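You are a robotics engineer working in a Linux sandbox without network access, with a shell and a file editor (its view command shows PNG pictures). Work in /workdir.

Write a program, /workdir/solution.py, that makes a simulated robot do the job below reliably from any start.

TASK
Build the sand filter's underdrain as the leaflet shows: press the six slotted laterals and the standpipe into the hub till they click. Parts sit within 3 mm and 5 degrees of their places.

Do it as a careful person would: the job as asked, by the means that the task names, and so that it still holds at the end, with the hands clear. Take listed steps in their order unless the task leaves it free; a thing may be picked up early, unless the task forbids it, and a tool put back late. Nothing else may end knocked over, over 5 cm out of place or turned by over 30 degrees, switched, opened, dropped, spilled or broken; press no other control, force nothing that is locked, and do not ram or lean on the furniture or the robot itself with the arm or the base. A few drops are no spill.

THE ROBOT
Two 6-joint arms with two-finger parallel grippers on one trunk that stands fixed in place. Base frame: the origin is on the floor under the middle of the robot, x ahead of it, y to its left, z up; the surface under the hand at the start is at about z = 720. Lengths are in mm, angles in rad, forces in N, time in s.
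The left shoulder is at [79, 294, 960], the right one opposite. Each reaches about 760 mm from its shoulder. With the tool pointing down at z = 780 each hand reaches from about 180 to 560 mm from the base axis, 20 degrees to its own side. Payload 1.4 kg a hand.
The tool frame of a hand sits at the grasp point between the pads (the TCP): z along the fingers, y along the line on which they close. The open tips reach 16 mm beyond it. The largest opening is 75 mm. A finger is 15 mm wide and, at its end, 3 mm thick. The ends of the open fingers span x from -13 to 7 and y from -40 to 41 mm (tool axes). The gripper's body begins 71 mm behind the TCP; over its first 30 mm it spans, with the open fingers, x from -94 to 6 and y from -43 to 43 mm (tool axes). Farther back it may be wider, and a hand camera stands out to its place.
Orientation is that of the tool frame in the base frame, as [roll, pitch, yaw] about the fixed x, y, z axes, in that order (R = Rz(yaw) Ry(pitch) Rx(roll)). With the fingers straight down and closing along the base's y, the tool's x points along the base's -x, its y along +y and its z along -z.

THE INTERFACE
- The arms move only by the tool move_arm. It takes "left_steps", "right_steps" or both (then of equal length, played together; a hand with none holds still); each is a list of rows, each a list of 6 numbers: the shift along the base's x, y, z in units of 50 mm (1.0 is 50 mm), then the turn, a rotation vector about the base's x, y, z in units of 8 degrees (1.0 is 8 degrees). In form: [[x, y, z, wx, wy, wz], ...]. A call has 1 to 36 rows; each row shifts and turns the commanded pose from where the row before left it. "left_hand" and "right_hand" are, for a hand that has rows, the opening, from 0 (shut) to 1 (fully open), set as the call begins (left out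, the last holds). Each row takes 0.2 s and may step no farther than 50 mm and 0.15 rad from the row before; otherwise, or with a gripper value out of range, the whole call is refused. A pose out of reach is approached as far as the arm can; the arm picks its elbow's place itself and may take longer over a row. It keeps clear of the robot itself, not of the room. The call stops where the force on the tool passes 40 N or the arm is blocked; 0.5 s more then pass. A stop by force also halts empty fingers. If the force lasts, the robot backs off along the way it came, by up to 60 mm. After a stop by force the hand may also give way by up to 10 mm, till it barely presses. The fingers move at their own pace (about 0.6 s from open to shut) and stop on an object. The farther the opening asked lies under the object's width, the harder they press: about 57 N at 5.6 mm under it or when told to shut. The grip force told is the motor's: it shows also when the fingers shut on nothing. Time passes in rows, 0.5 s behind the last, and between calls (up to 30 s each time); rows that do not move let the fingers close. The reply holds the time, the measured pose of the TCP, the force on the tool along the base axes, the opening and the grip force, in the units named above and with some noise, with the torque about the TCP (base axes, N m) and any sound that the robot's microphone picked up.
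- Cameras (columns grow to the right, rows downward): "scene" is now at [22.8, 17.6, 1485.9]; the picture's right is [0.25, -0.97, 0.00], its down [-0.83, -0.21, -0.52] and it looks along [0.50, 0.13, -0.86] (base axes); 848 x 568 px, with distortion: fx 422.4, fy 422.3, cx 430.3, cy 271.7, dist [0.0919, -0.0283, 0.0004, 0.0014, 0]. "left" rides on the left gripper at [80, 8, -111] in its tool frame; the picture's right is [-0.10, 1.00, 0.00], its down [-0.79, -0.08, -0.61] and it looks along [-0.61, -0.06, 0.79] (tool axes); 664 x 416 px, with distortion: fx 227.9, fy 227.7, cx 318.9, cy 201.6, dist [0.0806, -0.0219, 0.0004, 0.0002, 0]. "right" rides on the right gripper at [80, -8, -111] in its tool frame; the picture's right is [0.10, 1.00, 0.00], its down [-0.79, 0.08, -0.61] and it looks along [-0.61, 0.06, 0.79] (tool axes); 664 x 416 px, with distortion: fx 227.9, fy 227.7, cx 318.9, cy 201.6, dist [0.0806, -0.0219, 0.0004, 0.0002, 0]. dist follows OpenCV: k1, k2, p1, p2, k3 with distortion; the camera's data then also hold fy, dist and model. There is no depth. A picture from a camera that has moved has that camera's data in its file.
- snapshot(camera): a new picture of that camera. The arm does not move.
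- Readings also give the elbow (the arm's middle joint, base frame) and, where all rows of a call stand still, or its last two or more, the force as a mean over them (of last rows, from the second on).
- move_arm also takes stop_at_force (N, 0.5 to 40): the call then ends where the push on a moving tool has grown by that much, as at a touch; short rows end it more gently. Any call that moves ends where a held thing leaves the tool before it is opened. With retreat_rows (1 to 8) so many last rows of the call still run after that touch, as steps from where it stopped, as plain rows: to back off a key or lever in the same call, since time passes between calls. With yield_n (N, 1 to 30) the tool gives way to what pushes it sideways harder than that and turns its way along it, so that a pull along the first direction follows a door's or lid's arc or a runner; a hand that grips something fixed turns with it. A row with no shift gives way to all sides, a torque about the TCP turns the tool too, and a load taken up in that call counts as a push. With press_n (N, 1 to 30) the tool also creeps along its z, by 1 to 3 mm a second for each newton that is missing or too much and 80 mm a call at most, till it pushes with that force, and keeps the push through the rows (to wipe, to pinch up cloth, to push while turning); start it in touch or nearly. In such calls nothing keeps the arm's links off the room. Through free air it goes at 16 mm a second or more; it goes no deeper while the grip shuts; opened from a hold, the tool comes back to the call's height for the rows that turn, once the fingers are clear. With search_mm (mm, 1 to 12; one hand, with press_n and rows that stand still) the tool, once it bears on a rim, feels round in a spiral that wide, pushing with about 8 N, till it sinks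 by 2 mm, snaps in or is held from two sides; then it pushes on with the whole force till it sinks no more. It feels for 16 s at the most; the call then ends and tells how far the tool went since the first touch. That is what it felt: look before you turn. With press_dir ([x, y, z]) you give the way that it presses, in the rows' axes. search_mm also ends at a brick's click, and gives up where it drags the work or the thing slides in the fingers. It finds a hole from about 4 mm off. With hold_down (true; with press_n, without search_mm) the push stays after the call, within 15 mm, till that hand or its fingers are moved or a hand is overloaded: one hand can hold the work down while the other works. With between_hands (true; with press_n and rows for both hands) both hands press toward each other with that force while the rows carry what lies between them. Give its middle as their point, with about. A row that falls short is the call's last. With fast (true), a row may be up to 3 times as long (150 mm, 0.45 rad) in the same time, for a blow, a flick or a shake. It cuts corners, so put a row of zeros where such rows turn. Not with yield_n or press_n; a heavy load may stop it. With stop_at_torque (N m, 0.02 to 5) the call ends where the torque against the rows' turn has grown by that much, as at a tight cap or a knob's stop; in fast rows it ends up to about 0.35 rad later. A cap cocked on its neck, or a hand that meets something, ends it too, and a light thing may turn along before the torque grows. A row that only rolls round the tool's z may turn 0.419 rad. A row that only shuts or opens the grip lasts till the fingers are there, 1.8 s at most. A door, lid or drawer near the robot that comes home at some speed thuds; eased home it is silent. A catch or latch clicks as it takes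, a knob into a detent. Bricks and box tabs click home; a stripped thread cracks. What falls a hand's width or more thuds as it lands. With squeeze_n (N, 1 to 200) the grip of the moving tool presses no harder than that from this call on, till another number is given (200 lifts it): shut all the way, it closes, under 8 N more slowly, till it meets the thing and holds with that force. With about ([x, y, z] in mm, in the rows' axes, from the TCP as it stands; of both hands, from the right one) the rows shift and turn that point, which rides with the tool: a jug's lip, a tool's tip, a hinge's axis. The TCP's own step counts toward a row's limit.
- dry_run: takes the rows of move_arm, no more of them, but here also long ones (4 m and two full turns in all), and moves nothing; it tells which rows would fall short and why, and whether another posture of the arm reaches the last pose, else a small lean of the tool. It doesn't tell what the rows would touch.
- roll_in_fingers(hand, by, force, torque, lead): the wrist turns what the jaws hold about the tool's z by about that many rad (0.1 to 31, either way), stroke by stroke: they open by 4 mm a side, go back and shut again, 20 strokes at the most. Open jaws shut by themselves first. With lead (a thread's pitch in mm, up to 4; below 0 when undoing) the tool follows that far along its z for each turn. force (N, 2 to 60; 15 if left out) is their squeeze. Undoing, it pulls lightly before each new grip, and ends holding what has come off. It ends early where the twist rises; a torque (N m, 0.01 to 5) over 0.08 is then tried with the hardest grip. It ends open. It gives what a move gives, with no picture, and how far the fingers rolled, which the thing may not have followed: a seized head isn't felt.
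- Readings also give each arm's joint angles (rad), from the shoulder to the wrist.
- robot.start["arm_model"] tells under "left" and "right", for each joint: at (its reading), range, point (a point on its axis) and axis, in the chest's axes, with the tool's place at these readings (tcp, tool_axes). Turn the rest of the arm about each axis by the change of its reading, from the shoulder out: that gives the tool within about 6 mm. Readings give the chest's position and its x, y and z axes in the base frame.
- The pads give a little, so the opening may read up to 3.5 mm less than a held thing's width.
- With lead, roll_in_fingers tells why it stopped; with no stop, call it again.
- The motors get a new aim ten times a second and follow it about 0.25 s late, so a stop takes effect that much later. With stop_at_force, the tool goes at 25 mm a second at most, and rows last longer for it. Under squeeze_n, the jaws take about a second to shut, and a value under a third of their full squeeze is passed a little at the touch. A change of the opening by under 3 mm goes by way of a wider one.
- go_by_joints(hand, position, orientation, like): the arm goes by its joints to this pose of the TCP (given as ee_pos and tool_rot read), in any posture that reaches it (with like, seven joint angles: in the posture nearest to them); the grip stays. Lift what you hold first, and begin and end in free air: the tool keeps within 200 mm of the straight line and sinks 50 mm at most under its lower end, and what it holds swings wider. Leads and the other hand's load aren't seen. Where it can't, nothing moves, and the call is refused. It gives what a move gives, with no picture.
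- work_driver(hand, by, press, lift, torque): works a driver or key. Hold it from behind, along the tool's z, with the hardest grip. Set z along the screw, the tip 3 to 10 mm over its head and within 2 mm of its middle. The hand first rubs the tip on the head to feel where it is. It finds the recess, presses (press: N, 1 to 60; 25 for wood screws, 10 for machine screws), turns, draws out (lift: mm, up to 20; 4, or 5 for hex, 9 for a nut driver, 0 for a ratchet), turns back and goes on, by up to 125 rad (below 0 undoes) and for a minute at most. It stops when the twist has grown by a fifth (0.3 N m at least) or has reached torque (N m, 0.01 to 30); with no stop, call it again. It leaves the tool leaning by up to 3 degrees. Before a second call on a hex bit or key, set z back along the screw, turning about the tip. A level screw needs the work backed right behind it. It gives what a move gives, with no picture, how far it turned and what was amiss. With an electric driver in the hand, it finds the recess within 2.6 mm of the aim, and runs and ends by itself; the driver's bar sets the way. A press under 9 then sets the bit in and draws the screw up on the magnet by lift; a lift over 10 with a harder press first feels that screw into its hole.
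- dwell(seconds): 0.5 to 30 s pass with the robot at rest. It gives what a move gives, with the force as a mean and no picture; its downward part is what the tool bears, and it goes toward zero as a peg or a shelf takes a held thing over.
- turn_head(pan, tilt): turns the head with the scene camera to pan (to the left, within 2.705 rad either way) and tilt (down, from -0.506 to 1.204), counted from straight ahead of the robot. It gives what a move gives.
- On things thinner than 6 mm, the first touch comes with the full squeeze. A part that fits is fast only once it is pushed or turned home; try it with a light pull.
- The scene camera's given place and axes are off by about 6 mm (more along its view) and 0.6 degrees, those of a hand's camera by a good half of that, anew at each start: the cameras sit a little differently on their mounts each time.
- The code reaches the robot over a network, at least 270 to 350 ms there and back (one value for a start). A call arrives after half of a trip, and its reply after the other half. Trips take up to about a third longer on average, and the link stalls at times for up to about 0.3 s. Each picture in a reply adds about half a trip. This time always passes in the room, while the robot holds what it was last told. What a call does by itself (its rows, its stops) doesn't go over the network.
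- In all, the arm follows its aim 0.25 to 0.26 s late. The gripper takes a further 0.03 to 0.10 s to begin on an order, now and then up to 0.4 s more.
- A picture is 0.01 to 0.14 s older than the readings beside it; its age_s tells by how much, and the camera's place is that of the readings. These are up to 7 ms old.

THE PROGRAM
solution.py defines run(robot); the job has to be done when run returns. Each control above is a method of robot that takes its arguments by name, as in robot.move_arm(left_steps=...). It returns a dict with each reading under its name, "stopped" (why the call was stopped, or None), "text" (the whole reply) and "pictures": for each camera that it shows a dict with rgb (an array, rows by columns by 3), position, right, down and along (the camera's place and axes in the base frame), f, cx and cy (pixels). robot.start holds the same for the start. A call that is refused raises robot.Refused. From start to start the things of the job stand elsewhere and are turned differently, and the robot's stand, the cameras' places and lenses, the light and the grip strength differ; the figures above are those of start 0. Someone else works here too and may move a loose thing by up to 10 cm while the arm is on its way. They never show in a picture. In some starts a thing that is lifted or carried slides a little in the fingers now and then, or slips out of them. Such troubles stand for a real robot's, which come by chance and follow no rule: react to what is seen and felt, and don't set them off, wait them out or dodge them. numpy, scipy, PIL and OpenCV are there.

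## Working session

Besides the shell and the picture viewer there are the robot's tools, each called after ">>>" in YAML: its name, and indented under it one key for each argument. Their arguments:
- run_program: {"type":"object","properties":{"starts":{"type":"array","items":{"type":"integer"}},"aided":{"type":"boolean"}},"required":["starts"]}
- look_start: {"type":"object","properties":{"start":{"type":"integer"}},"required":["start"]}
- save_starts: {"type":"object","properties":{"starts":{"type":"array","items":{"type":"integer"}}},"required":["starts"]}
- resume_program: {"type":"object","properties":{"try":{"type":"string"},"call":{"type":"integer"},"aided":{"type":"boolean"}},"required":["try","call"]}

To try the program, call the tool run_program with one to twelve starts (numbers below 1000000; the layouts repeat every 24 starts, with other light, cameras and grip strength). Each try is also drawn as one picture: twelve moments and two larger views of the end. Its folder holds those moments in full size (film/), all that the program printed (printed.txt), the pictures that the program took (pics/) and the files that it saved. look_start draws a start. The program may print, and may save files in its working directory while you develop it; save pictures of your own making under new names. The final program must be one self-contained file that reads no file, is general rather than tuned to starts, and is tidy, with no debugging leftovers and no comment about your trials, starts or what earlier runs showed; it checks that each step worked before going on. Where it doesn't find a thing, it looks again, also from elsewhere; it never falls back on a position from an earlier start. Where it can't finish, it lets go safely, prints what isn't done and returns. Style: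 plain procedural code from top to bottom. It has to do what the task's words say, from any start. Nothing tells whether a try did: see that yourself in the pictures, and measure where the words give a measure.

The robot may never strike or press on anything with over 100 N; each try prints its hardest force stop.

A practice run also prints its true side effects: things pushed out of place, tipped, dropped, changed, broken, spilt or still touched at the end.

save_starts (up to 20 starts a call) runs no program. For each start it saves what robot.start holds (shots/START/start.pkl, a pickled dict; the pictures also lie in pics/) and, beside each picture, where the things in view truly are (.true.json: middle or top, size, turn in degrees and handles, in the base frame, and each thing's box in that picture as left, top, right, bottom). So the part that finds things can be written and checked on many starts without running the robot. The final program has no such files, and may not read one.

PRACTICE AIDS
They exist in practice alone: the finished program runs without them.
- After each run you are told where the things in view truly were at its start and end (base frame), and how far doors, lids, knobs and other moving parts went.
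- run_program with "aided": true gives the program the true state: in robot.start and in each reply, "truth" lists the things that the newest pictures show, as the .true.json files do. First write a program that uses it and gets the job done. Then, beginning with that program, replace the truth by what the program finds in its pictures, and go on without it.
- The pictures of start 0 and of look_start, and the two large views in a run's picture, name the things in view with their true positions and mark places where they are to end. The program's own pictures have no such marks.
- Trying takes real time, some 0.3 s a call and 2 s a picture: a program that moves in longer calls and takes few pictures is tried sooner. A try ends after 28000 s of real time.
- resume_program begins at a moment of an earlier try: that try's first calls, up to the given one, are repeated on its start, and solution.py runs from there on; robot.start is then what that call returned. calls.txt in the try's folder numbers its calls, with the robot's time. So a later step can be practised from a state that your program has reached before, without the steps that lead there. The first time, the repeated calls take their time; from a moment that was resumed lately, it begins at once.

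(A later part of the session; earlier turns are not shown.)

```bash
cd /workdir; cat src/f_move.py src/g_plan.py
```

```text
# ---------------------------------------------------------------- moving among the things

PARK = {h: shift(130, 570 * s, 950) @ turn(Z, 60 * s) @ DOWN for h, s in SIDE.items()}


def ground(margin, without=(), more=()):
    """A map of how high things reach over the table, each grown by a margin."""
    things = [t for t in STATE['things'] + STATE['rests'] if not any(t is w for w in without)]
    hulls = [apply(t['pose'], hull) for t in things for hull in t['part']['hulls']] + list(more)
    heights = np.zeros(SIZE, np.float32)
    for hull in sorted(hulls, key=lambda points: points[:, 2].max()):
        paint(heights, hull, hull[:, 2].max() - TABLE)
    return cv2.dilate(np.maximum(heights, STATE['clutter']), disc(margin))


def headroom(heights, points, *poses):
    """How far points stay above the map at these poses."""
    p = np.vstack([apply(T, points) for T in poses])
    return (p[:, 2] - TABLE - heights[tuple(cells(p).T)]).min()


def on_table(point):
    return STATE['table'][tuple(cells(point))] > 0


def laden(part, grip):
    """Points on a hand and on the part that it holds."""
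    return np.vstack([hand_points(part['width']), apply(inv(grip), part['skin'])])


def body(hand):
    held = ARM[hand]['held']
    return laden(held['part'], ARM[hand]['grip']) if held else hand_points(opening(hand))


def route(hand, start, goal, heights, points, gap):
    """The lowest clear way between two poses: where it begins above the start, its joint
    angles, and where it ends above the goal. It may bend toward the shoulder."""
    for rise, bend in sorted(itertools.product(range(0, 260, 10), (0, 150, 300)), key=sum):
        level = min(start[2, 3], goal[2, 3]) + rise
        a, b = (shift(z=max(level - T[2, 3], 0)) @ T for T in (start, goal))
        if headroom(heights, points, a, b) < gap:
            continue
        qa, qb = (np.clip(angles_for(hand, T), LOW, HIGH) for T in (a, b))
        middle = (qa + qb) / 2
        pulled = shift(-bend * np.cos(middle[0]), -bend * np.sin(middle[0])) @ forward(hand, middle)
        middle = np.clip(backward(hand, pulled), LOW, HIGH)
        count = 2 + int(max((apart(a, b) + bend) / 22, abs(qb - qa).max() / 0.07))
        path = [(1 - s) ** 2 * qa + 2 * s * (1 - s) * middle + s * s * qb for s in eased(count)]
        if headroom(heights, points, *(true_pose(hand, q) for q in path)) >= gap:
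            return a, path, b
    return None


def travel(hand, goal, width=None):
    """Take a hand up, across and down to a pose, clear of the things and the other hand."""
    start, other = where(hand), apply(where(OTHER[hand]), body(OTHER[hand]))
    points = body(hand) if width is None else hand_points(width)
    for margin in (35, 18, 9, 0)[ARM[hand]['calibrated']:]:
        heights = ground(margin, [ARM[h]['held'] for h in ARM], [other])
        if way := route(hand, start, goal, heights, points, max(margin, 10)):
            break
    else:
        raise Trouble(f'the {hand} hand has no clear way')
    up = straight(hand, start, way[0], 10) if apart(start, way[0]) > 1 else []
    down = straight(hand, way[2], goal, 10) if apart(way[2], goal) > 1 else []
    aims = aims_along(hand, up + way[1] + down)
    send({hand: aims + aims[-1:]}, None if width is None else {hand: width})


def park(hand):
    """Take a hand out of the head's view; after a stop, its aim is set anew there."""
    if apart(where(hand), PARK[hand]) > 40:
        travel(hand, PARK[hand])
    if ARM[hand]['adrift']:
        q, reply = angles_for(hand, PARK[hand]), STATE['reply']
        T = forward(hand, q)
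        STATE['reply'] = STATE['robot'].go_by_joints(
            hand=hand, position=T[:3, 3].tolist(), like=list(reply[hand + '_joint angles']),
            orientation=Rotation.from_matrix(T[:3, :3]).as_euler('xyz').tolist())
        ARM[hand].update(aim=q, adrift=False)


def viewpoints(hand, target, places, pitches, rolls, heights):
    """Clear poses in reach from which a target lies at one of these places in the tool frame."""
    bearing = np.degrees(np.arctan2(target[1] - 300 * SIDE[hand], target[0] - 60))
    poses = [shift(*target) @ turn(Z, bearing + swing) @ turn(X, roll) @ turn(Y, -pitch) @ DOWN @ inv(shift(*place))
             for swing, pitch, roll, place in itertools.product(range(-60, 61, 15), pitches, rolls, places)]
    return [T for T in poses if leeway(hand, T) > 0.12 and headroom(heights, hand_points(75), T) > 30]


def unlike(hand, poses, seen):
    """The pose whose joint angles differ most from all that were seen from."""
    return max(poses, key=lambda T: min(norm(angles_for(hand, T) - q) for q in seen))


def misfit(unknowns, hand, sightings, hub):
    """How badly arm errors and a turn of the hub explain the sightings, in standard deviations."""
    errors, middle = unknowns[:15] * ARM_DOUBT, hub @ turn(Z, unknowns[15]) @ shift(z=30)
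    terms = [unknowns[:15], unknowns[15:] / 1.5]
    for q, seen in sightings:
        camera = camera_pose(hand, q, errors)
        pose = camera @ seen @ shift(z=30)
        ray = (pose - camera)[:3, 3] / apart(pose, camera)
        terms += [np.array([*across(ray), ray]) @ (pose - middle)[:3, 3] / (0.5, 0.4, 0.8),
                  np.degrees(untwist(inv(middle) @ pose)[3:]) / 0.4]
    return np.concatenate(terms)


def calibrate(hand):
    """Look at the hub from several sides, and fit the arm's errors so that the sightings agree."""
    hub, sightings, tried = STATE['hub'], [], []
    ARM[hand]['errors'] = np.zeros(15)
    poses = viewpoints(hand, hub['pose'][:3, 3] + 30 * Z, [(25, y, 105) for y in (-35, 0, 35)],
                       (0, 20, 40), (-20, 0, 20), ground(30))
    while len(sightings) < 6:
        poses = [T for T in poses if leeway(hand, T) > 0.08]
        if not poses or len(tried) > len(sightings) + 2:
            raise Trouble(f'the {hand} hand does not get to see the hub')
        pose = unlike(hand, poses, tried) if tried else min(poses, key=lambda T: norm(angles_for(hand, T)[3:]))
        tried.append(angles_for(hand, pose))
        travel(hand, pose, 75)
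        view = look(hand)
        try:
            seen = sight(view, hub, 25 if sightings else 50, (15, 15, 12, 5, 5, 8))
        except Trouble:
            continue
        sightings.append((view['angles'], inv(view['pose']) @ seen))
        fitted = least_squares(misfit, np.zeros(16), args=(hand, sightings, hub['pose']), loss='soft_l1')
        ARM[hand]['errors'] = fitted.x[:15] * ARM_DOUBT
    park(hand)
    if abs(fitted.fun).mean() > 1.2 or apart(level_hub(look('scene'), hub, 5), hub['pose']) > 3:
        raise Trouble(f'the sightings of the hub from the {hand} hand do not agree')
    ARM[hand]['calibrated'] = True


def pick(hand, thing, spin, grip):
    """Grip a part that is rolled by spin, after a look from afar and one from near by."""
    part = thing['part']
    for back, radius in ((85, 25), (40, 10)):
        travel(hand, thing['pose'] @ turn(X, spin) @ grip @ shift(z=-back), part['span'])
        thing['pose'] = sight(look(hand), thing, radius)
    goal = thing['pose'] @ turn(X, spin) @ grip
    if creep(hand, goal, 11):
        rest(hand, 5, 0)
    if abs(opening(hand) - part['width']) > 4:
        release(hand)
        raise Trouble(f"the {hand} hand has not got the {part['name']}")
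    ARM[hand].update(held=thing, grip=grip, home=goal)


def release(hand):
    """Open a hand and draw it back along its fingers."""
    held, ARM[hand]['held'] = ARM[hand]['held'], None
    if held:
        held['pose'] = held_pose(hand)
    rest(hand, 4, min(max(opening(hand), 24) + 22, 75))
    slide({hand: where(hand) @ shift(z=-45)}, 8)


def put_down(hand, goal):
    """Lower what a hand holds toward this pose of the tool till it stands, and let it go."""
    travel(hand, shift(z=22) @ goal)
    for height in (16, 10, 4, -1):
        nudge({hand: shift(z=height) @ goal})
        if (where(hand) - goal)[2, 3] > height + 6:
            break
    relax([hand])
    release(hand)
# ---------------------------------------------------------------- planning

WORK = np.array([400, 30])
LATERAL_GRIPS = [shift(-12, 0, 8) @ turn(Y, -pitch) @ DOWN for pitch in (25, 30, 20, 35, 15, 40)]
PIPE_GRIPS = [shift(-86) @ turn(Y, -pitch) @ turn(Z, flip) @ DOWN @ shift(z=-8)
              for flip, pitches in ((180, (15, 25, 0, 35)), (0, (30, 45))) for pitch in pitches]


def carrying_grips(part):
    if part['name'] == 'hub':
        return [shift(z=58.5) @ turn(Z, a) @ turn(Y, -pitch) @ DOWN
                for pitch in (15, 0, 30, 45) for a in range(0, 360, 15)]
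    places = (0, -25) if part is LATERAL else (0, -45, 45, -86, 70)
    return [shift(x, 0, 8) @ turn(Y, -pitch) @ turn(Z, flip) @ DOWN
            for pitch in (15, 0, 30, 40) for x in places for flip in (0, 180)]


def holds(hand, thing, grips):
    """The ways to grip a thing where it is, each a spin about its axis and a grip, the easy first."""
    part, heights, found = thing['part'], ground(8, [thing]), []
    points = hand_points(part['span'])
    for spin, grip in itertools.product(range(-part['spin'], part['spin'] + 1, 5), grips):
        poses = [thing['pose'] @ turn(X, spin) @ grip @ shift(z=-back) for back in (0, 40, 85)]
        room = leeway(hand, *poses)
        if room > 0.03 and headroom(heights, points, *poses) > -2:
            found.append((abs(spin) - 150 * min(room, 0.15), spin, grip))
    return [way[1:] for way in sorted(found, key=lambda way: way[0])]


def plan_carry(thing, goals):
    """A hand, a spin, a grip and the first of the goals to which it can carry a thing."""
    part, heights = thing['part'], ground(16, [thing])
    ways = [(min(leeway(h, thing['pose'] @ turn(X, spin) @ grip), 0.25), h, spin, grip)
            for h in ARM for spin, grip in holds(h, thing, carrying_grips(part))]
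    for goal in goals:
        rated = [(min(room, leeway(h, goal @ grip)), h, spin, grip) for room, h, spin, grip in ways]
        for room, hand, spin, grip in sorted(rated, key=lambda r: abs(r[2]) / 150 - r[0])[:4]:
            if room > 0.03 and headroom(heights, hand_points(part['span']), goal @ grip) > 0 and route(
                    hand, thing['pose'] @ turn(X, spin) @ grip, goal @ grip, heights, laden(part, grip), 12):
                return hand, spin, grip, goal
    return None


def pair_grips(pose, k, choice, heights, margin):
    """With the hub at this pose: for each hand a socket of pair k, a lateral, a spin and a grip.
    A choice gives each hand a loose lateral with its holds, or None to back a seated one."""
    plan = {}
    sockets = sorted((k, k + 3), key=lambda s: -(pose @ SOCKETS[s])[1, 3])
    for hand, socket, (thing, ways) in zip(ARM, sockets, choice):
        seats = [pose @ SOCKETS[socket] @ shift(-back) for back in (0, 30, 65)]
        if (thing is None) != (socket in STATE['hub']['part']['filled']):
            return None
        for spin, grip in ways[:8]:
            poses = [seat @ grip for seat in seats]
            if leeway(hand, *poses, bend=0.55) > margin and headroom(heights, laden(LATERAL, grip), *poses) > 2:
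                plan[hand] = socket, thing, spin, grip
                break
        else:
            return None
    return plan


def choices():
    """Which laterals the hands may take next, each from its own side, those near by first."""
    loose = sorted((t for t in STATE['things'] if t['part'] is LATERAL), key=lambda t: t['pose'][1, 3])
    share, backing = (len(loose) + 1) // 2, (None, [(0, grip) for grip in LATERAL_GRIPS])
    left, right = ([(t, holds(h, t, LATERAL_GRIPS)) for t in loose[::-SIDE[h]][:share]] for h in ARM)
    pairs = [(a, b) for a in left + [backing] for b in right + [backing] if a[0] is not b[0] and a[1] and b[1]]
    return sorted(pairs, key=lambda pair: sum(norm(t['pose'][:2, 3] - WORK) for t, _ in pair if t))


def open_pairs():
    """The pairs of sockets to fill next; one that is half filled comes first."""
    filled = STATE['hub']['part']['filled']
    return [k for k in range(3) if (k in filled) != (k + 3 in filled)] or [k for k in range(3) if k not in filled]


def plan_pair():
    """A way to fit the next pair with the hub where it is."""
    hub = STATE['hub']
    for choice, k in itertools.product(choices(), open_pairs()):
        plan = pair_grips(hub['pose'], k, choice, ground(10, [hub, choice[0][0], choice[1][0]]), 0.06)
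        if plan and on_table(hub['pose'][:3, 3]):
            return plan
    return None


def hub_places():
    """Clear places for the hub at which the next pair can be fitted, the handiest first."""
    hub, places = STATE['hub'], []
    for x, y, skew, k in itertools.product(range(320, 521, 20), range(-60, 181, 20), range(-24, 25, 8), open_pairs()):
        swing = wrap(90 + skew - 60 * k - heading(hub['pose']), 180)
        cost = norm((x, y) - WORK) + 0.3 * norm((x, y) - hub['pose'][:2, 3]) + 2 * abs(skew) + 0.5 * abs(swing)
        places.append((cost, k, flat(x, y, 0, heading(hub['pose']) + swing)))
    heights = ground(28, [hub])
    places = [(k, pose) for _, k, pose in sorted(places, key=lambda p: p[0])
              if on_table(pose[:3, 3] - 10 * X) and headroom(heights, hub['part']['skin'], pose) > -1]
    for choice in choices():
        heights = ground(20, [hub, choice[0][0], choice[1][0]])
        yield from (pose for k, pose in places if pair_grips(pose, k, choice, heights, 0.14))


def free_places(thing, middle, headings):
    """Clear places on the table for a lateral or the standpipe, from a middle outward."""
    part, heights = thing['part'], ground(32, [thing])
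    spots = sorted(box(range(300, 601, 30), range(-450, 451, 30)), key=lambda p: norm(p - middle))
    poses = (flat(*p, min(part['height'], 20), a) for p in spots if on_table(p) for a in headings)
    return (T for T in poses if headroom(heights, part['skin'], T) > -3 and apart(T, thing['pose']) > 40)


def pipe_grip(thing):
    """A hand, a spin, a grip and a turn about the hub with which the standpipe can be fitted."""
    hub, best = STATE['hub']['pose'], (0.1, None)
    for hand in ('right', 'left'):
        ways = holds(hand, thing, PIPE_GRIPS)
        for grip in PIPE_GRIPS:
            spins = [spin for spin, g in ways if g is grip]
            for swing in range(0, 360 if spins else 0, 10):
                seat = hub @ turn(Z, swing) @ TOP_SOCKET @ grip
                room = min(leeway(hand, seat, shift(z=45) @ seat), 0.4) * (1 - abs(spins[0]) / 90)
                best = max(best, (room, (hand, spins[0], grip, swing)), key=lambda b: b[0])
    return best[1]
```

```bash
cd /workdir; cat src/h_task.py; ls; ls dev runs
```

```text
# ---------------------------------------------------------------- the job

def ready(*hands):
    """Whether these hands are calibrated; those that are not, are calibrated now instead."""
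    new = [hand for hand in hands if not ARM[hand]['calibrated']]
    for hand in new:
        calibrate(hand)
    return not new


def carry(thing, goals):
    """Move a thing to the first of the goals that a hand can take it to; tells if there is one."""
    plan = plan_carry(thing, goals)
    if plan and ready(plan[0]):
        hand, spin, grip, goal = plan
        pick(hand, thing, spin, grip)
        put_down(hand, goal @ grip)
    return bool(plan)


def clear_a_lateral():
    """Lay a lateral that cannot be gripped, or else the one most in the way, at its own side."""
    loose = sorted((t for t in STATE['things'] if t['part'] is LATERAL), key=lambda t: t['pose'][1, 3])
    jobs = [(t, 'right' if i < len(loose) / 2 else 'left') for i, t in enumerate(loose)]
    jobs.sort(key=lambda job: (bool(holds(job[1], job[0], LATERAL_GRIPS)), norm(job[0]['pose'][:2, 3] - WORK)))
    for thing, hand in jobs:
        places = free_places(thing, (420, 330 * SIDE[hand]), -SIDE[hand] * np.array([0, 30, 60, 85, -30]))
        if carry(thing, (T for T in places if leeway(hand, T @ LATERAL_GRIPS[0]) > 0.15)):
            return
    raise Trouble('there is no way to fit the next laterals')


def line_up(hand, seat):
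    """See how the lateral sits in the fingers and where its socket is, and bring the spigot
    before it. Gives the seat as seen; its height is known as well from the table's."""
    travel(hand, seat @ shift(-65, 0, 3) @ ARM[hand]['grip'])
    view = look(hand)
    pose, quality = polish([view], LATERAL, view['tool'] @ inv(ARM[hand]['grip']), (10, 1.5, 4, 0.1, 5, 1.5))
    if quality < 0.45:
        raise Trouble(f'the lateral is not as it should be in the {hand} hand')
    ARM[hand]['grip'] = inv(pose) @ view['tool']
    view['free'][:] = 1
    cover(view, pose, LATERAL['hulls'], 2)
    seat = seat @ shift(*sight_bore(view, seat) * (0, 1, 0.5))
    goal = seat @ shift(-28, 0, 1.5) @ ARM[hand]['grip']
    if leeway(hand, goal) < -0.02 or headroom(ground(0, STATE['things']), body(hand), goal) < 1:
        raise Trouble(f'the lateral has turned too far in the {hand} hand')
    if not creep(hand, goal, 10):
        raise Trouble(f'the {hand} hand does not get to the socket')
    return seat


def depth(seats):
    """How far the held parts are short of their seats, together."""
    return -sum((inv(seat) @ held_pose(h))[0, 3] for h, seat in seats.items())


def press(seats, loose):
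    """Lead the loose parts into their sockets, then press harder and harder till they click.
    Tells whether they went in."""
    def goals(short):
        return {h: seat @ shift(-short * (h in loose)) @ ARM[h]['grip'] for h, seat in seats.items()}

    STATE['clicks'] = 0
    for gap in (7, 3, 0, -4):
        nudge(goals(ARM[loose[0]]['held']['part']['spigot'] + gap))
    for step in range(10):
        if STATE['clicks'] >= len(loose) or step > 4 and depth(seats) > 8:
            break
        if apart(*(forward(h, ARM[h]['aim']) for h in ARM)) < 120:
            break
        nudge(goals(depth(seats) / len(loose) - 3), {h: 1.5 * seat[:3, 0] for h, seat in seats.items()})
    relax(seats)
    return STATE['clicks'] >= len(loose) or depth(seats) < 7


def draw_back(seats, way):
    """Pull the hands back from their seats; gives how far they came, together."""
    before = depth(seats)
    slide({h: shift(*-way * seat[:3, 0]) @ where(h) for h, seat in seats.items()}, 4)
    return depth(seats) - before


def back_out():
    """After a press that failed, see whose lateral has stayed in the hub, and draw the others clear."""
    seats = {h: seat for h, seat in STATE.pop('seats').items() if ARM[h]['held']}
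    homes = {h: ARM[h]['home'] for h in seats}
    for hand in seats:
        ARM[hand]['home'] = None
    draw_back(seats, 14)
    hub = level_hub(look('scene'), STATE['hub'], 45)
    loose = [h for h in seats if min(apart(held_pose(h), hub @ socket) for socket in SOCKETS) > 12]
    for hand in loose:
        ARM[hand]['home'] = homes[hand]
        draw_back({hand: seats[hand]}, 30)
    for hand in set(seats) - set(loose):
        creep(hand, seats[hand] @ shift(z=-1) @ ARM[hand]['grip'], 10)
    STATE['hub']['pose'] = level_hub(look('scene'), STATE['hub'], 25)
    return loose


def fit_pair(plan):
    """Press two laterals into opposite sockets, each backing the other, and try them by a pull."""
    hub, loose = STATE['hub'], [h for h in ARM if plan[h][1]]
    for hand in sorted(ARM, key=lambda h: h not in loose):
        socket, thing, spin, grip = plan[hand]
        pick(hand, thing or dict(part=LATERAL, pose=hub['pose'] @ SOCKETS[socket]), spin, grip)
        if not thing:
            ARM[hand]['home'] = None
    for lift in (1.2, 2.5, 0, 1.5, 3.5, -1):
        STATE['seats'] = seats = {h: line_up(h, hub['pose'] @ SOCKETS[plan[h][0]]) @ shift(z=lift)
                                  if h in loose else held_pose(h) for h in ARM}
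        if press(seats, loose) and draw_back(seats, 14) < 10:
            del STATE['seats']
            break
        if not (loose := back_out()):
            break
    else:
        raise Trouble('the pair of laterals does not click home')
    for hand in ARM:
        ARM[hand]['home'] = None
    relax(ARM)


def sight_pipe(hand, count):
    """The poses of the hub and of the standpipe that the other hand holds over it."""
    other, hub = OTHER[hand], STATE['hub']
    heights = ground(35, [ARM[other]['held']], [apply(where(other), body(other))])
    poses = viewpoints(hand, hub['pose'][:3, 3] + 65 * Z, [(-20, y, 105) for y in (-110, 110)],
                       (20, 35, 50), (0,), heights)
    poses = [T for T in poses if (T - hub['pose'])[1, 3] * SIDE[hand] > 20]
    if not poses:
        raise Trouble('the standpipe cannot be looked at')
    views, pipe = [], held_pose(other)
    for _ in range(count):
        seen = [view['angles'] for view in views]
        travel(hand, unlike(hand, poses, seen) if seen else max(poses, key=lambda T: leeway(hand, T)), 0)
        views.append(look(hand))
        cover(views[-1], where(other), [hand_points(PIPE['width'])], 8)
    rough = seek(views[-1], PIPE, pipe, 25, (10, 10, 10, 0.1, 6, 6))[0]
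    pipe, quality = polish(views, PIPE, rough, (10, 10, 10, 0.1, 6, 6))
    if quality < 0.4:
        raise Trouble('the standpipe is not as it should be in the fingers')
    for view in views:
        cover(view, pipe, PIPE['hulls'], 2)
    return polish(views, hub['part'], sight(views[-1], hub, 20), (10, 10, 4, 1, 1, 5))[0], pipe


def fit_pipe(thing, hand, spin, grip, swing):
    """Stand the pipe over the hub, line it up as the other hand sees it, and press it home."""
    pick(hand, thing, spin, grip)
    seat = STATE['hub']['pose'] @ turn(Z, swing) @ TOP_SOCKET
    for _ in range(5):
        travel(hand, shift(z=50) @ seat @ ARM[hand]['grip'])
        hub, pipe = sight_pipe(OTHER[hand], 2)
        ARM[hand]['grip'] = inv(pipe) @ where(hand)
        seat = hub @ turn(Z, swing) @ TOP_SOCKET
        if norm(apply(inv(seat) @ pipe, np.array([99 * X, -99 * X]))[:, 1:], axis=1).max() > 15:
            continue
        creep(hand, shift(z=33) @ seat @ ARM[hand]['grip'], 7)
        ARM[hand]['home'], home = None, ARM[hand]['home']
        if press({hand: seat}, [hand]):
            return
        ARM[hand]['home'] = home
        draw_back({hand: seat}, 35)
    raise Trouble('the standpipe does not click home')


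def next_step():
    """Do what the leaflet asks next, or make room for it."""
    hub, pipes = STATE['hub'], [t for t in STATE['things'] if t['part'] is PIPE]
    if open_pairs():
        plan = plan_pair()
        if plan and ready(*ARM):
            fit_pair(plan)
        elif not plan and not carry(hub, hub_places()):
            clear_a_lateral()
    elif not pipes:
        raise Trouble('the standpipe is not to be seen')
    elif plan := pipe_grip(pipes[0]):
        if ready(*ARM):
            fit_pipe(pipes[0], *plan)
    else:
        places = free_places(pipes[0], (420, -300), (90, 45, 135, 0, 180))
        if not carry(pipes[0], (T for T in places if pipe_grip(dict(part=PIPE, pose=T)))):
            raise Trouble('there is no way to fit the standpipe')


def let_go():
    """Put back the loose parts that the hands hold, open the hands and park them."""
    if 'seats' in STATE:
        back_out()
    for hand in ARM:
        ARM[hand]['home'], home = None, ARM[hand]['home']
        if ARM[hand]['held'] and home is not None:
            put_down(hand, home)
        elif ARM[hand]['held']:
            release(hand)
    for hand in ARM:
        park(hand)


def run(robot):
    STATE.clear()
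    STATE.update(robot=robot, reply=robot.start, clicks=0, things=[], rests=[], clutter=np.zeros(SIZE, np.float32))
    for hand in ARM:
        ARM[hand].update(errors=np.zeros(15), way=np.zeros(6), aim=motor_angles(hand), held=None, home=None,
                         calibrated=False, adrift=False)
    troubles = 0
    for _ in range(30):
        try:
            let_go()
            survey()
            part = STATE['hub']['part']
            if (len(part['filled']) == 6 and part['topped']) or troubles > 9:
                break
            next_step()
        except (Trouble, robot.Refused) as trouble:
            print('Trouble:', trouble)
            troubles += 1
    part = STATE['hub']['part'] if 'hub' in STATE else HUB
    print(f"{len(part['filled'])} of the 6 laterals are in the hub, and the standpipe is{'' if part['topped'] else ' not'}.")
build.sh
dev
pics
runs
shots
solution.py
src
start0
dev:
a1.py
a2.py
a3.py
a4.py
a5.py
a6.py
an2.py
b1.py
b2.py
b3.py
b4.py
b5.py
b6.py
b7.py
b8.py
b9.py
base0.py
cal1.py
cal2.py
cal3.py
cal4.py
cal5.py
cal6.py
d1.py
d2.py
d3.py
e1.py
e2.py
e3.py
e4.py
e5.py
e6.py
e7.py
e8.py
e9.py
edit.py
fing.py
fit0.py
fit1.py
fit2.py
fit3.py
hook.py
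kin.py
kin0.py
kp.py
lay.py
lay_t.py
lib.py
load.py
mot0.py
mot1.py
pg.py
pg2.py
rep.py
sim.py
simall.sh
st.py
t1.py
t2.py
t3.py
t4.py
t4b.py
t5.py
t6.py
t7.py
t8.py
t9.py
v.py
x1.py
x2.py
x3.py

runs:
003_start6
004_start22
005_start22
006_start22
006_start7
006_start8
007_start22
008_start22
009_start22
010_start3
011_start0
012_start0
013_start0
014_start0
015_start0
016_start1
016_start2
016_start3
016_start5
016_start6
016_start7
017_start1
017_start3
017_start5
017_start7
018_start0
```

```bash
cd /workdir; cat dev/x3.py; cat dev/hook.py; cat dev/lib.py; cat dev/edit.py; cat dev/rep.py; cat dev/sim.py; cat dev/simall.sh; ls runs/018_start0
```

```text
def run(robot):
    import pickle, re
    STATE.update(robot=robot, reply=robot.start, clicks=0, things=[], rests=[], clutter=np.zeros(SIZE, np.float32))
    for hand in ARM:
        ARM[hand].update(errors=np.zeros(15), way=np.zeros(6), aim=motor_angles(hand), held=None, home=None, calibrated=False, adrift=False)
    let_go()
    h='left';rng=np.random.default_rng(0);out=[]
    travel(h,shift(450,200,900)@DOWN)
    T0=forward(h,ARM[h]['aim'])
    while len(out)<220:
        y=rng.uniform(-200,520);z=rng.uniform(740,930);bearing=np.degrees(np.arctan2(y-300,300))
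        T=shift(450,y,z)@turn(Z,bearing+rng.uniform(-100,100))@turn(X,rng.uniform(-25,25))@turn(Y,-rng.uniform(0,50))@DOWN
        if leeway(h,T,shift(-100)@T,shift(-170)@T)<0.0: continue
        s=np.r_[(T-T0)[:3,3]/50,untwist(T@inv(T0))[3:]/np.radians(8)]
        r=robot.dry_run(left_steps=[s.tolist()]+[[-.2,0,0,0,0,0]]*30)
        out.append((T,r['text']))
        if len(out)<3: print(r['text'][:600])
    pickle.dump(out,open('body.pkl','wb'))


# ================= DEV HOOK
import pickle as _pk, time as _tm, traceback as _tb
np.set_printoptions(precision=1, suppress=True, linewidth=200)
_L = dict(calls=[], looks=[], fits=[], truth=None, n=0)
_NAMES = {'filter hub': 'hub', 'slotted lateral': 'lateral', 'standpipe': 'standpipe'}
class _Proxy:
    def __init__(s, r): s._r = r; s.start = r.start; s.Refused = r.Refused
    def __getattr__(s, name):
        f = getattr(s._r, name)
        def g(**kw):
            r = f(**kw); _L['n'] += 1
            if r.get('truth') is not None: _L['truth'] = r['truth']
            _L['calls'].append((name, kw, {k: v for k, v in r.items() if k != 'pictures'}, {h: {k: v for k, v in ARM[h].items() if k != 'held'} for h in ARM}))
            if name == 'snapshot':
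                _L['looks'].append(dict(n=_L['n'], cam=kw['camera'], pic=dict(r['pictures'][kw['camera']]), truth=r.get('truth'), r={k: v for k, v in STATE['reply'].items() if k != 'pictures'},
                                        arm={h: {k: v for k, v in ARM[h].items() if k != 'held'} for h in ARM}))
            if r.get('heard'): _p('   heard', r['heard'])
            if r.get('stopped'): _p('   STOPPED', r['stopped'])
            return r
        return g
def _p(*a): print(f"[{_L['n']:3d} {STATE['reply'].get('t', 0):5.0f}]", *a)
def _things():
    t = _L['truth']
    return [] if t is None else (t['things'] if isinstance(t, dict) else t)
def _vs(name, pose):
    ts = [t for t in _things() if _NAMES.get(t['name']) == name]
    if not ts: return ''
    c = pose[:3, 3] + (29 * Z if name == 'hub' else 0)
    t = min(ts, key=lambda t: norm(c - t['centre']))
    dy = wrap(heading(pose) - t['yaw'], 60) if name == 'hub' else wrap(heading(pose) - t['yaw'] - 90, 360)
    return f"err {c - t['centre']} yaw {dy:.1f} ttilt {t['tilt']}"
def _ps(T): return f"{T[:3, 3]} h{heading(T):.0f} p{np.degrees(np.arcsin(T[2, 0])):.1f}"
def _wrap(name, before=None, after=None):
    f = globals()[name]
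    def g(*a, **k):
        t0 = _tm.process_time()
        if before: before(*a, **k)
        r = f(*a, **k)
        if after: after(r, _tm.process_time() - t0, *a, **k)
        return r
    globals()[name] = g
def _polished(r, dt, views, part, guess, doubt, start=None):
    _L['q'] = r[1]; _L['fits'].append((_L['n'], part['name'], part.get('filled'), r[0], r[1], guess, [v['pose'] for v in views]))
_wrap('polish', None, _polished)
_wrap('survey', None, lambda r, dt: _p(f'survey {dt:.1f}s', STATE['hub']['part']['filled'], STATE['hub']['part']['topped'], len(STATE['things']), 'hub', _ps(STATE['hub']['pose']), _vs('hub', STATE['hub']['pose']), f"q{_L['q']:.2f}"))
_wrap('sight', None, lambda r, dt, v, t, *a: 'tool' in v and _p('  sight', t['part']['name'], f"q{_L['q']:.2f} moved {r[:3, 3] - t['pose'][:3, 3]}", _vs(t['part']['name'], r)))
_wrap('calibrate', lambda h: _p('calibrate', h), lambda r, dt, h: _p('  errors', ARM[h]['errors'] * np.repeat([1000, 1, 1000], [6, 6, 3])))
_wrap('pick', lambda h, t, s, g: _p('pick', h, t['part']['name'], _ps(t['pose']), 'spin', s, 'grip', untwist(g)[:3]), lambda r, dt, h, *a: _p('  opening', opening(h)))
_wrap('creep', None, lambda r, dt, h, g, *a: _p('  creep', h, r, (where(h) - g)[:3, 3]))
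_wrap('nudge', None, lambda r, dt, *a: _L.get('seats') and _p('    ', _seatinfo(_L['seats'])))
_wrap('back_out', None, lambda r, dt: _p('  back_out', r, f"q{_L['q']:.2f}"))
_wrap('put_down', lambda h, g: _p('put_down', h, _ps(g)))
_wrap('line_up', lambda h, s: _L.update(g0=ARM[h]['grip']), lambda r, dt, h, s: _p('  line_up', h, f"q{_L['q']:.2f}", untwist(_L['g0'] @ inv(ARM[h]['grip'])) * np.repeat([1, 57.3], 3), 'bore', (inv(s) @ r)[1:3, 3]))
def _tip(h): return 60 if ARM[h]['held']['part'] is LATERAL else 99
def _seatinfo(seats): return ' '.join(f"{h[0]} {untwist(shift(-_tip(h)) @ inv(s) @ held_pose(h) @ shift(_tip(h))) * np.repeat([1, 57.3], 3)} F{np.array(STATE['reply'][h + '_wrist_force']) @ s[:3, :3]}" for h, s in seats.items())
_wrap('press', lambda s, f: (_L.update(seats=s), _p('press', _seatinfo(s))), lambda r, dt, s, f: (_L.update(seats=None), _p('  pressed', r, STATE['clicks'], f'depth {depth(s):.1f}')))
_wrap('draw_back', None, lambda r, dt, s, w: _p(f'  draw_back {w} -> {r:.1f}'))
_wrap('sight_pipe', None, lambda r, dt, *a: _p('  sight_pipe hub', _vs('hub', r[0]), 'pipe', _vs('standpipe', r[1]), 'rel', r[1][:3, 3] + 99 * r[1][:3, 0] - r[0][:3, 3], 'axis', r[1][:3, 0] * 57.3, 'q', [round(f[4], 2) for f in _L['fits'][-3:]]))
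_wrap('fit_pipe', lambda t, h, s, g, sw: _p('fit_pipe', h, s, sw))
_run = run
def run(robot):
    _L.update(calls=[], looks=[], fits=[], truth=robot.start.get('truth'), n=0)
    try:
        _run(_Proxy(robot))
    except Exception:
        print(_tb.format_exc())
    _p('END')
    _pk.dump(_L, open('log.pkl', 'wb'))
import pickle,json,glob,sys,time
for _f in [f[:-3] for f in sorted(__import__('os').listdir('/workdir/src'))]: exec(compile(open(f'/workdir/src/{_f}.py').read(),_f+'.py','exec'))
np.set_printoptions(precision=2,suppress=True,linewidth=200)
for _h in ARM: ARM[_h].update(errors=np.zeros(15),way=np.zeros(6),held=None)
NAMES={'filter hub':HUB,'slotted lateral':LATERAL,'standpipe':PIPE}
def tpose(t):
    if t['name']=='filter hub': return flat(*t['centre'][:2],0,t['yaw'])
    return flat(*t['centre'][:2],t['centre'][2]-720,t['yaw']+90)
def overlay(rgb,view,items,s=3,size=(400,330),flip=True):
    uv=[]
    for part,pose in items:
        shows,P,n,way,st=match_edges(view,part,pose,1.5);uv.append(project(view,apply(pose,P))[shows])
    uv=np.vstack(uv)
    c=(uv.min(0)+uv.max(0))/2 if len(uv) else np.array([320,200]);k=-s if flip else s
    A=np.array([[k,0,size[0]/2-k*c[0]],[0,k,size[1]/2-k*c[1]]],float)
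    im=(255*(rgb/255.)**.7).astype('uint8');im[...,1]=np.where(view['free']>.5,im[...,1],im[...,1]*.85)
    im=cv2.warpAffine(im,A,size,flags=cv2.INTER_CUBIC)
    for p in uv: cv2.circle(im,tuple(int(round(x)) for x in A@[*p,1]),1,(255,0,0),-1)
    return im
def sheet(tiles,fn='/tmp/a.png',cols=4):
    tiles=list(tiles)
    while len(tiles)%cols: tiles.append(tiles[0]*0)
    cv2.imwrite(fn,np.vstack([np.hstack(tiles[i:i+cols]) for i in range(0,len(tiles),cols)])[...,::-1])
# arm errors known from earlier bundle fits (dev only)
KNOWN={(22,'left'):([16,4,-3,-14,4,-55],[-7,2,-2]),(22,'right'):([9,18,-9,43,69,-21],[8,5,-1]),(7,'left'):([3,0,2,22,4,95],[6,-1,-2]),(7,'right'):([-8,6,3,-8,18,36],[-2,-1,-3]),(8,'left'):([14,7,-3,-38,24,25],[-9,-2,1]),(8,'right'):([-7,3,-5,-15,-7,13],[-5,-4,-7])}
def handview(a,errors=None,raw=False):
    h=a['cam'];v=develop(a['pic']);e=np.zeros(15) if errors is None else errors
    v['angles']=backward(h,v['pose']@inv(MOUNT[h]))-BACKLASH*(a['arm'][h]['way'] if 'arm' in a and not raw else 0);v['pose']=camera_pose(h,v['angles'],e);v['tool']=true_pose(h,v['angles'],e)
    o=a['r'][h+'_opening'];cover(v,v['tool'],finger(1,o)+finger(-1,o)+[PALM],4);v['rgb']=a['pic']['rgb'];return v
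def known(s,h): o,b=KNOWN[s,h];return np.r_[np.array(o)*1e-3,b,np.zeros(6)]
def multi(views,part,guess,doubt,r=6):
    best=None
    for d in itertools.product((0,-r,r),(0,-r,r),(0,-r,r)):
        if np.count_nonzero(d)>2: continue
        p,q=fit(views,part,shift(*d)@guess,doubt,(6,4,3,2,1.5,1.5))
        if best is None or q>best[1]:best=p,q
    return best
def refit(make,vals,free,data,rounds=5,width=1.5):
    """data: list of [view,pose]"""
    for it in range(rounds):
        part=make(**vals);n=len(free);A=np.eye(n)*1.;b=np.zeros(n);Q=[]
        parts=[make(**{**vals,k:vals[k]+.02}) for k in free]
        for d in data:
            v=d[0];d[1],q=fit([v],part,d[1],(10,10,10,5 if part is not None and make is hub_shape else 10,5,5),(width,width));pose=d[1];Q.append(q)
            shows,P,nn,way,st=match_edges(v,part,pose,width);eye=apply(inv(pose),v['pose'][:3,3])
            u0=project(v,apply(pose,P))
            try: Jd=np.array([((project(v,apply(pose,outline(p,eye)[:,:3]))-u0)*nn).sum(1)/.02 for p in parts]).T
            except ValueError: continue
            pr=np.diag([.1]*3+[.001]*3);Jp=np.array([((project(v,apply(pose@twist(x),P))-u0)*nn).sum(1) for x in pr]).T/pr.diagonal()
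            w=shows*np.clip((st-1.5)/6,0,1)/(1+(way/(.4*width))**2)
            H=Jp.T@(Jp*w[:,None])+np.diag([.01]*3+[100]*3);C=Jd.T@(Jp*w[:,None])
            A+=Jd.T@(Jd*w[:,None])-C@np.linalg.solve(H,C.T);b+=Jd.T@(w*way)-C@np.linalg.solve(H,Jp.T@(w*way))
        s=np.linalg.solve(A,b)
        for k,x in zip(free,s): vals[k]=float(round(vals[k]+x,3))
        print(round(np.mean(Q),3),{k:round(vals[k],2) for k in free})
    return vals
def sub(f,*pairs):
    s=open('/workdir/src/'+f).read()
    for a,b in zip(pairs[::2],pairs[1::2]):
        assert a in s,(f,a); s=s.replace(a,b)
    open('/workdir/src/'+f,'w').write(s)
def swap(f,start,end,new):
    s=open('/workdir/src/'+f).read();i=s.index(start);j=s.index(end,i+1) if end else len(s)
    open('/workdir/src/'+f,'w').write(s[:i]+new+s[j:])
# compact report of runs: python rep.py 016 [017 ...]
import sys,glob,re
for pre in sys.argv[1:]:
  for d in sorted(glob.glob(f'/workdir/runs/{pre}*')):
    L=open(d+'/printed.txt').read().split('\n');out=[]
    for l in L:
        m=re.match(r'\[\s*(\d+)\s+\d+\] (.*)',l);n,t=(m[1],m[2].strip()) if m else ('',l)
        if t.startswith('survey'): mm=re.match(r'survey (\S+) \((.*?)\) (\w+) (\d)',t);k=len(re.findall(r'\d',mm[2]));tot=k+(mm[3]=='True')+int(mm[4]);out.append(f"S{k}{'T'*(mm[3]=='True')}"+('' if tot==8 else f'(!{tot}@{n})'))
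        elif t.startswith('pick'): out.append(t.split()[1][0]+':'+t.split()[2][:3])
        elif t.startswith('calibrate'): out.append('cal')
        elif t.startswith('put_down'): out.append('put')
        elif t.startswith('pressed'): out.append(f"<{t[8]}{t.split()[2]} {t.split()[-1]}>")
        elif t.startswith('back_out'): out.append(t+'@'+n)
        elif t.startswith('heard') and not set(t.replace(',','').split())<={'heard','snap'}: out.append(t.upper()+'@'+n)
        elif t.startswith('STOPPED'): out.append(t+'@'+n)
        elif not m and t: out.append('{'+t+'}')
    print(d.split('/')[-1],' '.join(out).replace('{6 of the 6 laterals are in the hub, and the standpipe is.}','OK'))
# kinematic dry run of the planner with true poses
exec(open('lib.py').read())
import lay_t
class R:
    class Refused(Exception): pass
    def __init__(s): s.start={}
Q={};LOG=[];W={}
def motor_angles(h): return Q[h].copy()
def angles(h): return Q[h].copy()
OPEN={h:75 for h in ARM}
def opening(h): return OPEN[h]
def aims_along(h,path): return list(path)
def lean(h,f): return np.zeros(6)
def send(aims,grips=None):
    for h in aims:
        for q in aims[h]:
            if (q<LOW-.06).any() or (q>HIGH+.06).any(): LOG.append('LIMIT')
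        Q[h]=aims[h][-1];ARM[h]['aim']=Q[h];W['rows']=W.get('rows',0)+len(aims[h])
    for h,w in (grips or {}).items(): OPEN[h]=w if w else W.get('width',0)
def nudge(goals,f=None): send({h:[np.clip(angles_for(h,g),LOW-.05,HIGH+.05)] for h,g in goals.items()})
def sight_bore(v,s): return np.zeros(3)
def look(c): return dict(angles=Q[c].copy(),pose=camera_pose(c,Q[c]),tool=where(c),free=np.ones(1))
def cover(*a): pass
def sight(v,t,*a): W['width']=t['part']['width'];return t['pose']
def calibrate(h):
    poses=viewpoints(h,STATE['hub']['pose'][:3,3]+30*Z,[(25,y,105) for y in (-35,0,35)],(0,20,40),(-20,0,20),ground(30));LOG.append(f'cal{h[0]}{len(poses)}')
    if not poses: raise Trouble('cal')
    tried=[]
    for i in range(6):
        p=unlike(h,poses,tried) if tried else poses[0];tried.append(angles_for(h,p));travel(h,p,75)
    park(h);ARM[h]['calibrated']=True
def seek(v,p,g,*a): return g,1
def polish(v,p,g,*a): return g,1
def press(seats,f):
    slide({h:seats[h]@ARM[h]['grip'] for h in seats});STATE['clicks']=2;hub=STATE['hub'];f=set(hub['part']['filled']);top=False
    for h in seats:
        t=ARM[h]['held'];W['things']=[x for x in W['things'] if x is not t]
        if t['part'] is PIPE: top=True
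        else: f.add(min(range(6),key=lambda k:apart(hub['pose']@SOCKETS[k],seats[h])))
    W['new']=hub_shape(tuple(sorted(f)),top);LOG.append(('PIPE' if top else 'pair')+'%.1f'%min(Q[h][2] for h in seats));return True
def draw_back(s,w): return 0
_carry=carry
def carry(t,goals):
    cal=sum(ARM[h]["calibrated"] for h in ARM);r=_carry(t,goals)
    if r and cal==sum(ARM[h]["calibrated"] for h in ARM): LOG.append(f"{t['part']['name'][:3]}>{t['pose'][0,3]:.0f},{t['pose'][1,3]:.0f}")
    return r
def survey():
    if 'new' in W: W['things'][0]['part']=W.pop('new')
    for t in W['things']: t['pose']=flat(*t['pose'][:2,3],t['part']['height'] if t['part'] is not PIPE else max(20,t['pose'][2,3]-720),heading(t['pose']))
    STATE['things']=list(W['things']);STATE['hub']=W['things'][0];STATE['clutter']=W['clutter']
    if 'table' not in STATE:
        STATE['table']=np.zeros(SIZE,np.uint8);paint(STATE['table'],np.vstack([apply(t['pose'],t['part']['skin']) for t in W['things']]),1);STATE['table']=cv2.erode(STATE['table'],disc(20))
        STATE['rests']=[dict(part=PIPE_REST,pose=shift(z=-PIPE['height'])@t['pose']) for t in W['things'] if t['part'] is PIPE]
    if W.get('disturb'): W.pop('disturb')()
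_print=print
_fp=fit_pipe
def fit_pipe(t,h,sp,g,sw): LOG.append(f"{h[0]},{sp},g{[x is g for x in PIPE_GRIPS].index(True)},{sw}");_fp(t,h,sp,g,sw)
_ns=next_step
def next_step():
    if sum("Trouble" in x for x in LOG)>1: raise SystemError
    _ns()
def print(*a): LOG.append('['+' '.join(map(str,a)).replace('6 of the 6 laterals are in the hub, and the standpipe is.','OK')+']')
def one(s,seed=None):
    T=lay_t.layout(s);W.clear();LOG.clear();rng=np.random.default_rng(seed or 0)
    things=[dict(part=NAMES[t['name']],pose=flat(*t['centre'][:2],NAMES[t['name']]['height'],heading(tpose(t)))) for t in T if t['name'] in NAMES];things.sort(key=lambda t:t['part'] is not HUB)
    W['things']=things;W['clutter']=np.zeros(SIZE,np.float32)
    P=np.vstack([apply(t['pose'],t['part']['skin']) for t in things]);pp=[t for t in things if t['part'] is PIPE][0]['pose'];yc=pp[1,3]+140
    xf=P[abs(P[:,1]-yc)<210,0].max()+40;paint(W['clutter'],box((xf,990),(yc-190,yc+190),(0,)),280)
    if seed:
        def disturb():
            for _ in range(200):
                t=things[rng.integers(len(things))];a=rng.uniform(0,6.28);r=rng.uniform(40,100)
                p=shift(r*np.cos(a),r*np.sin(a))@t['pose']@turn(Z,rng.uniform(-180,180) if seed%2 else rng.uniform(-20,20))
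                if headroom(ground(8,[t]),t['part']['skin'],p)>-2 and on_table(p[:3,3]): t['pose']=p;LOG.append(f"(moved {t['part']['name'][:3]} {p[0,3]:.0f},{p[1,3]:.0f},{heading(p):.0f})");return
        W['disturb']=disturb
    for h in ARM: Q[h]=backward(h,PARK[h]);OPEN[h]=75
    t0=time.time()
    try: run(R())
    except SystemError: pass
    _print(s,seed or '',round(time.time()-t0),W['rows'],' '.join(LOG),flush=True)
if __name__=='__main__':
    for s in eval(sys.argv[1]): one(*s) if isinstance(s,tuple) else one(s)
export OMP_NUM_THREADS=1 OPENBLAS_NUM_THREADS=1
(timeout 550 python sim.py "($1)[0::2]" > /tmp/s0.txt 2>&1 &  timeout 550 python sim.py "($1)[1::2]" > /tmp/s1.txt 2>&1; wait); cat /tmp/s0.txt /tmp/s1.txt | cut -c1-300
body.pkl
calls.txt
film
film.png
pics
printed.txt
solution.py
```

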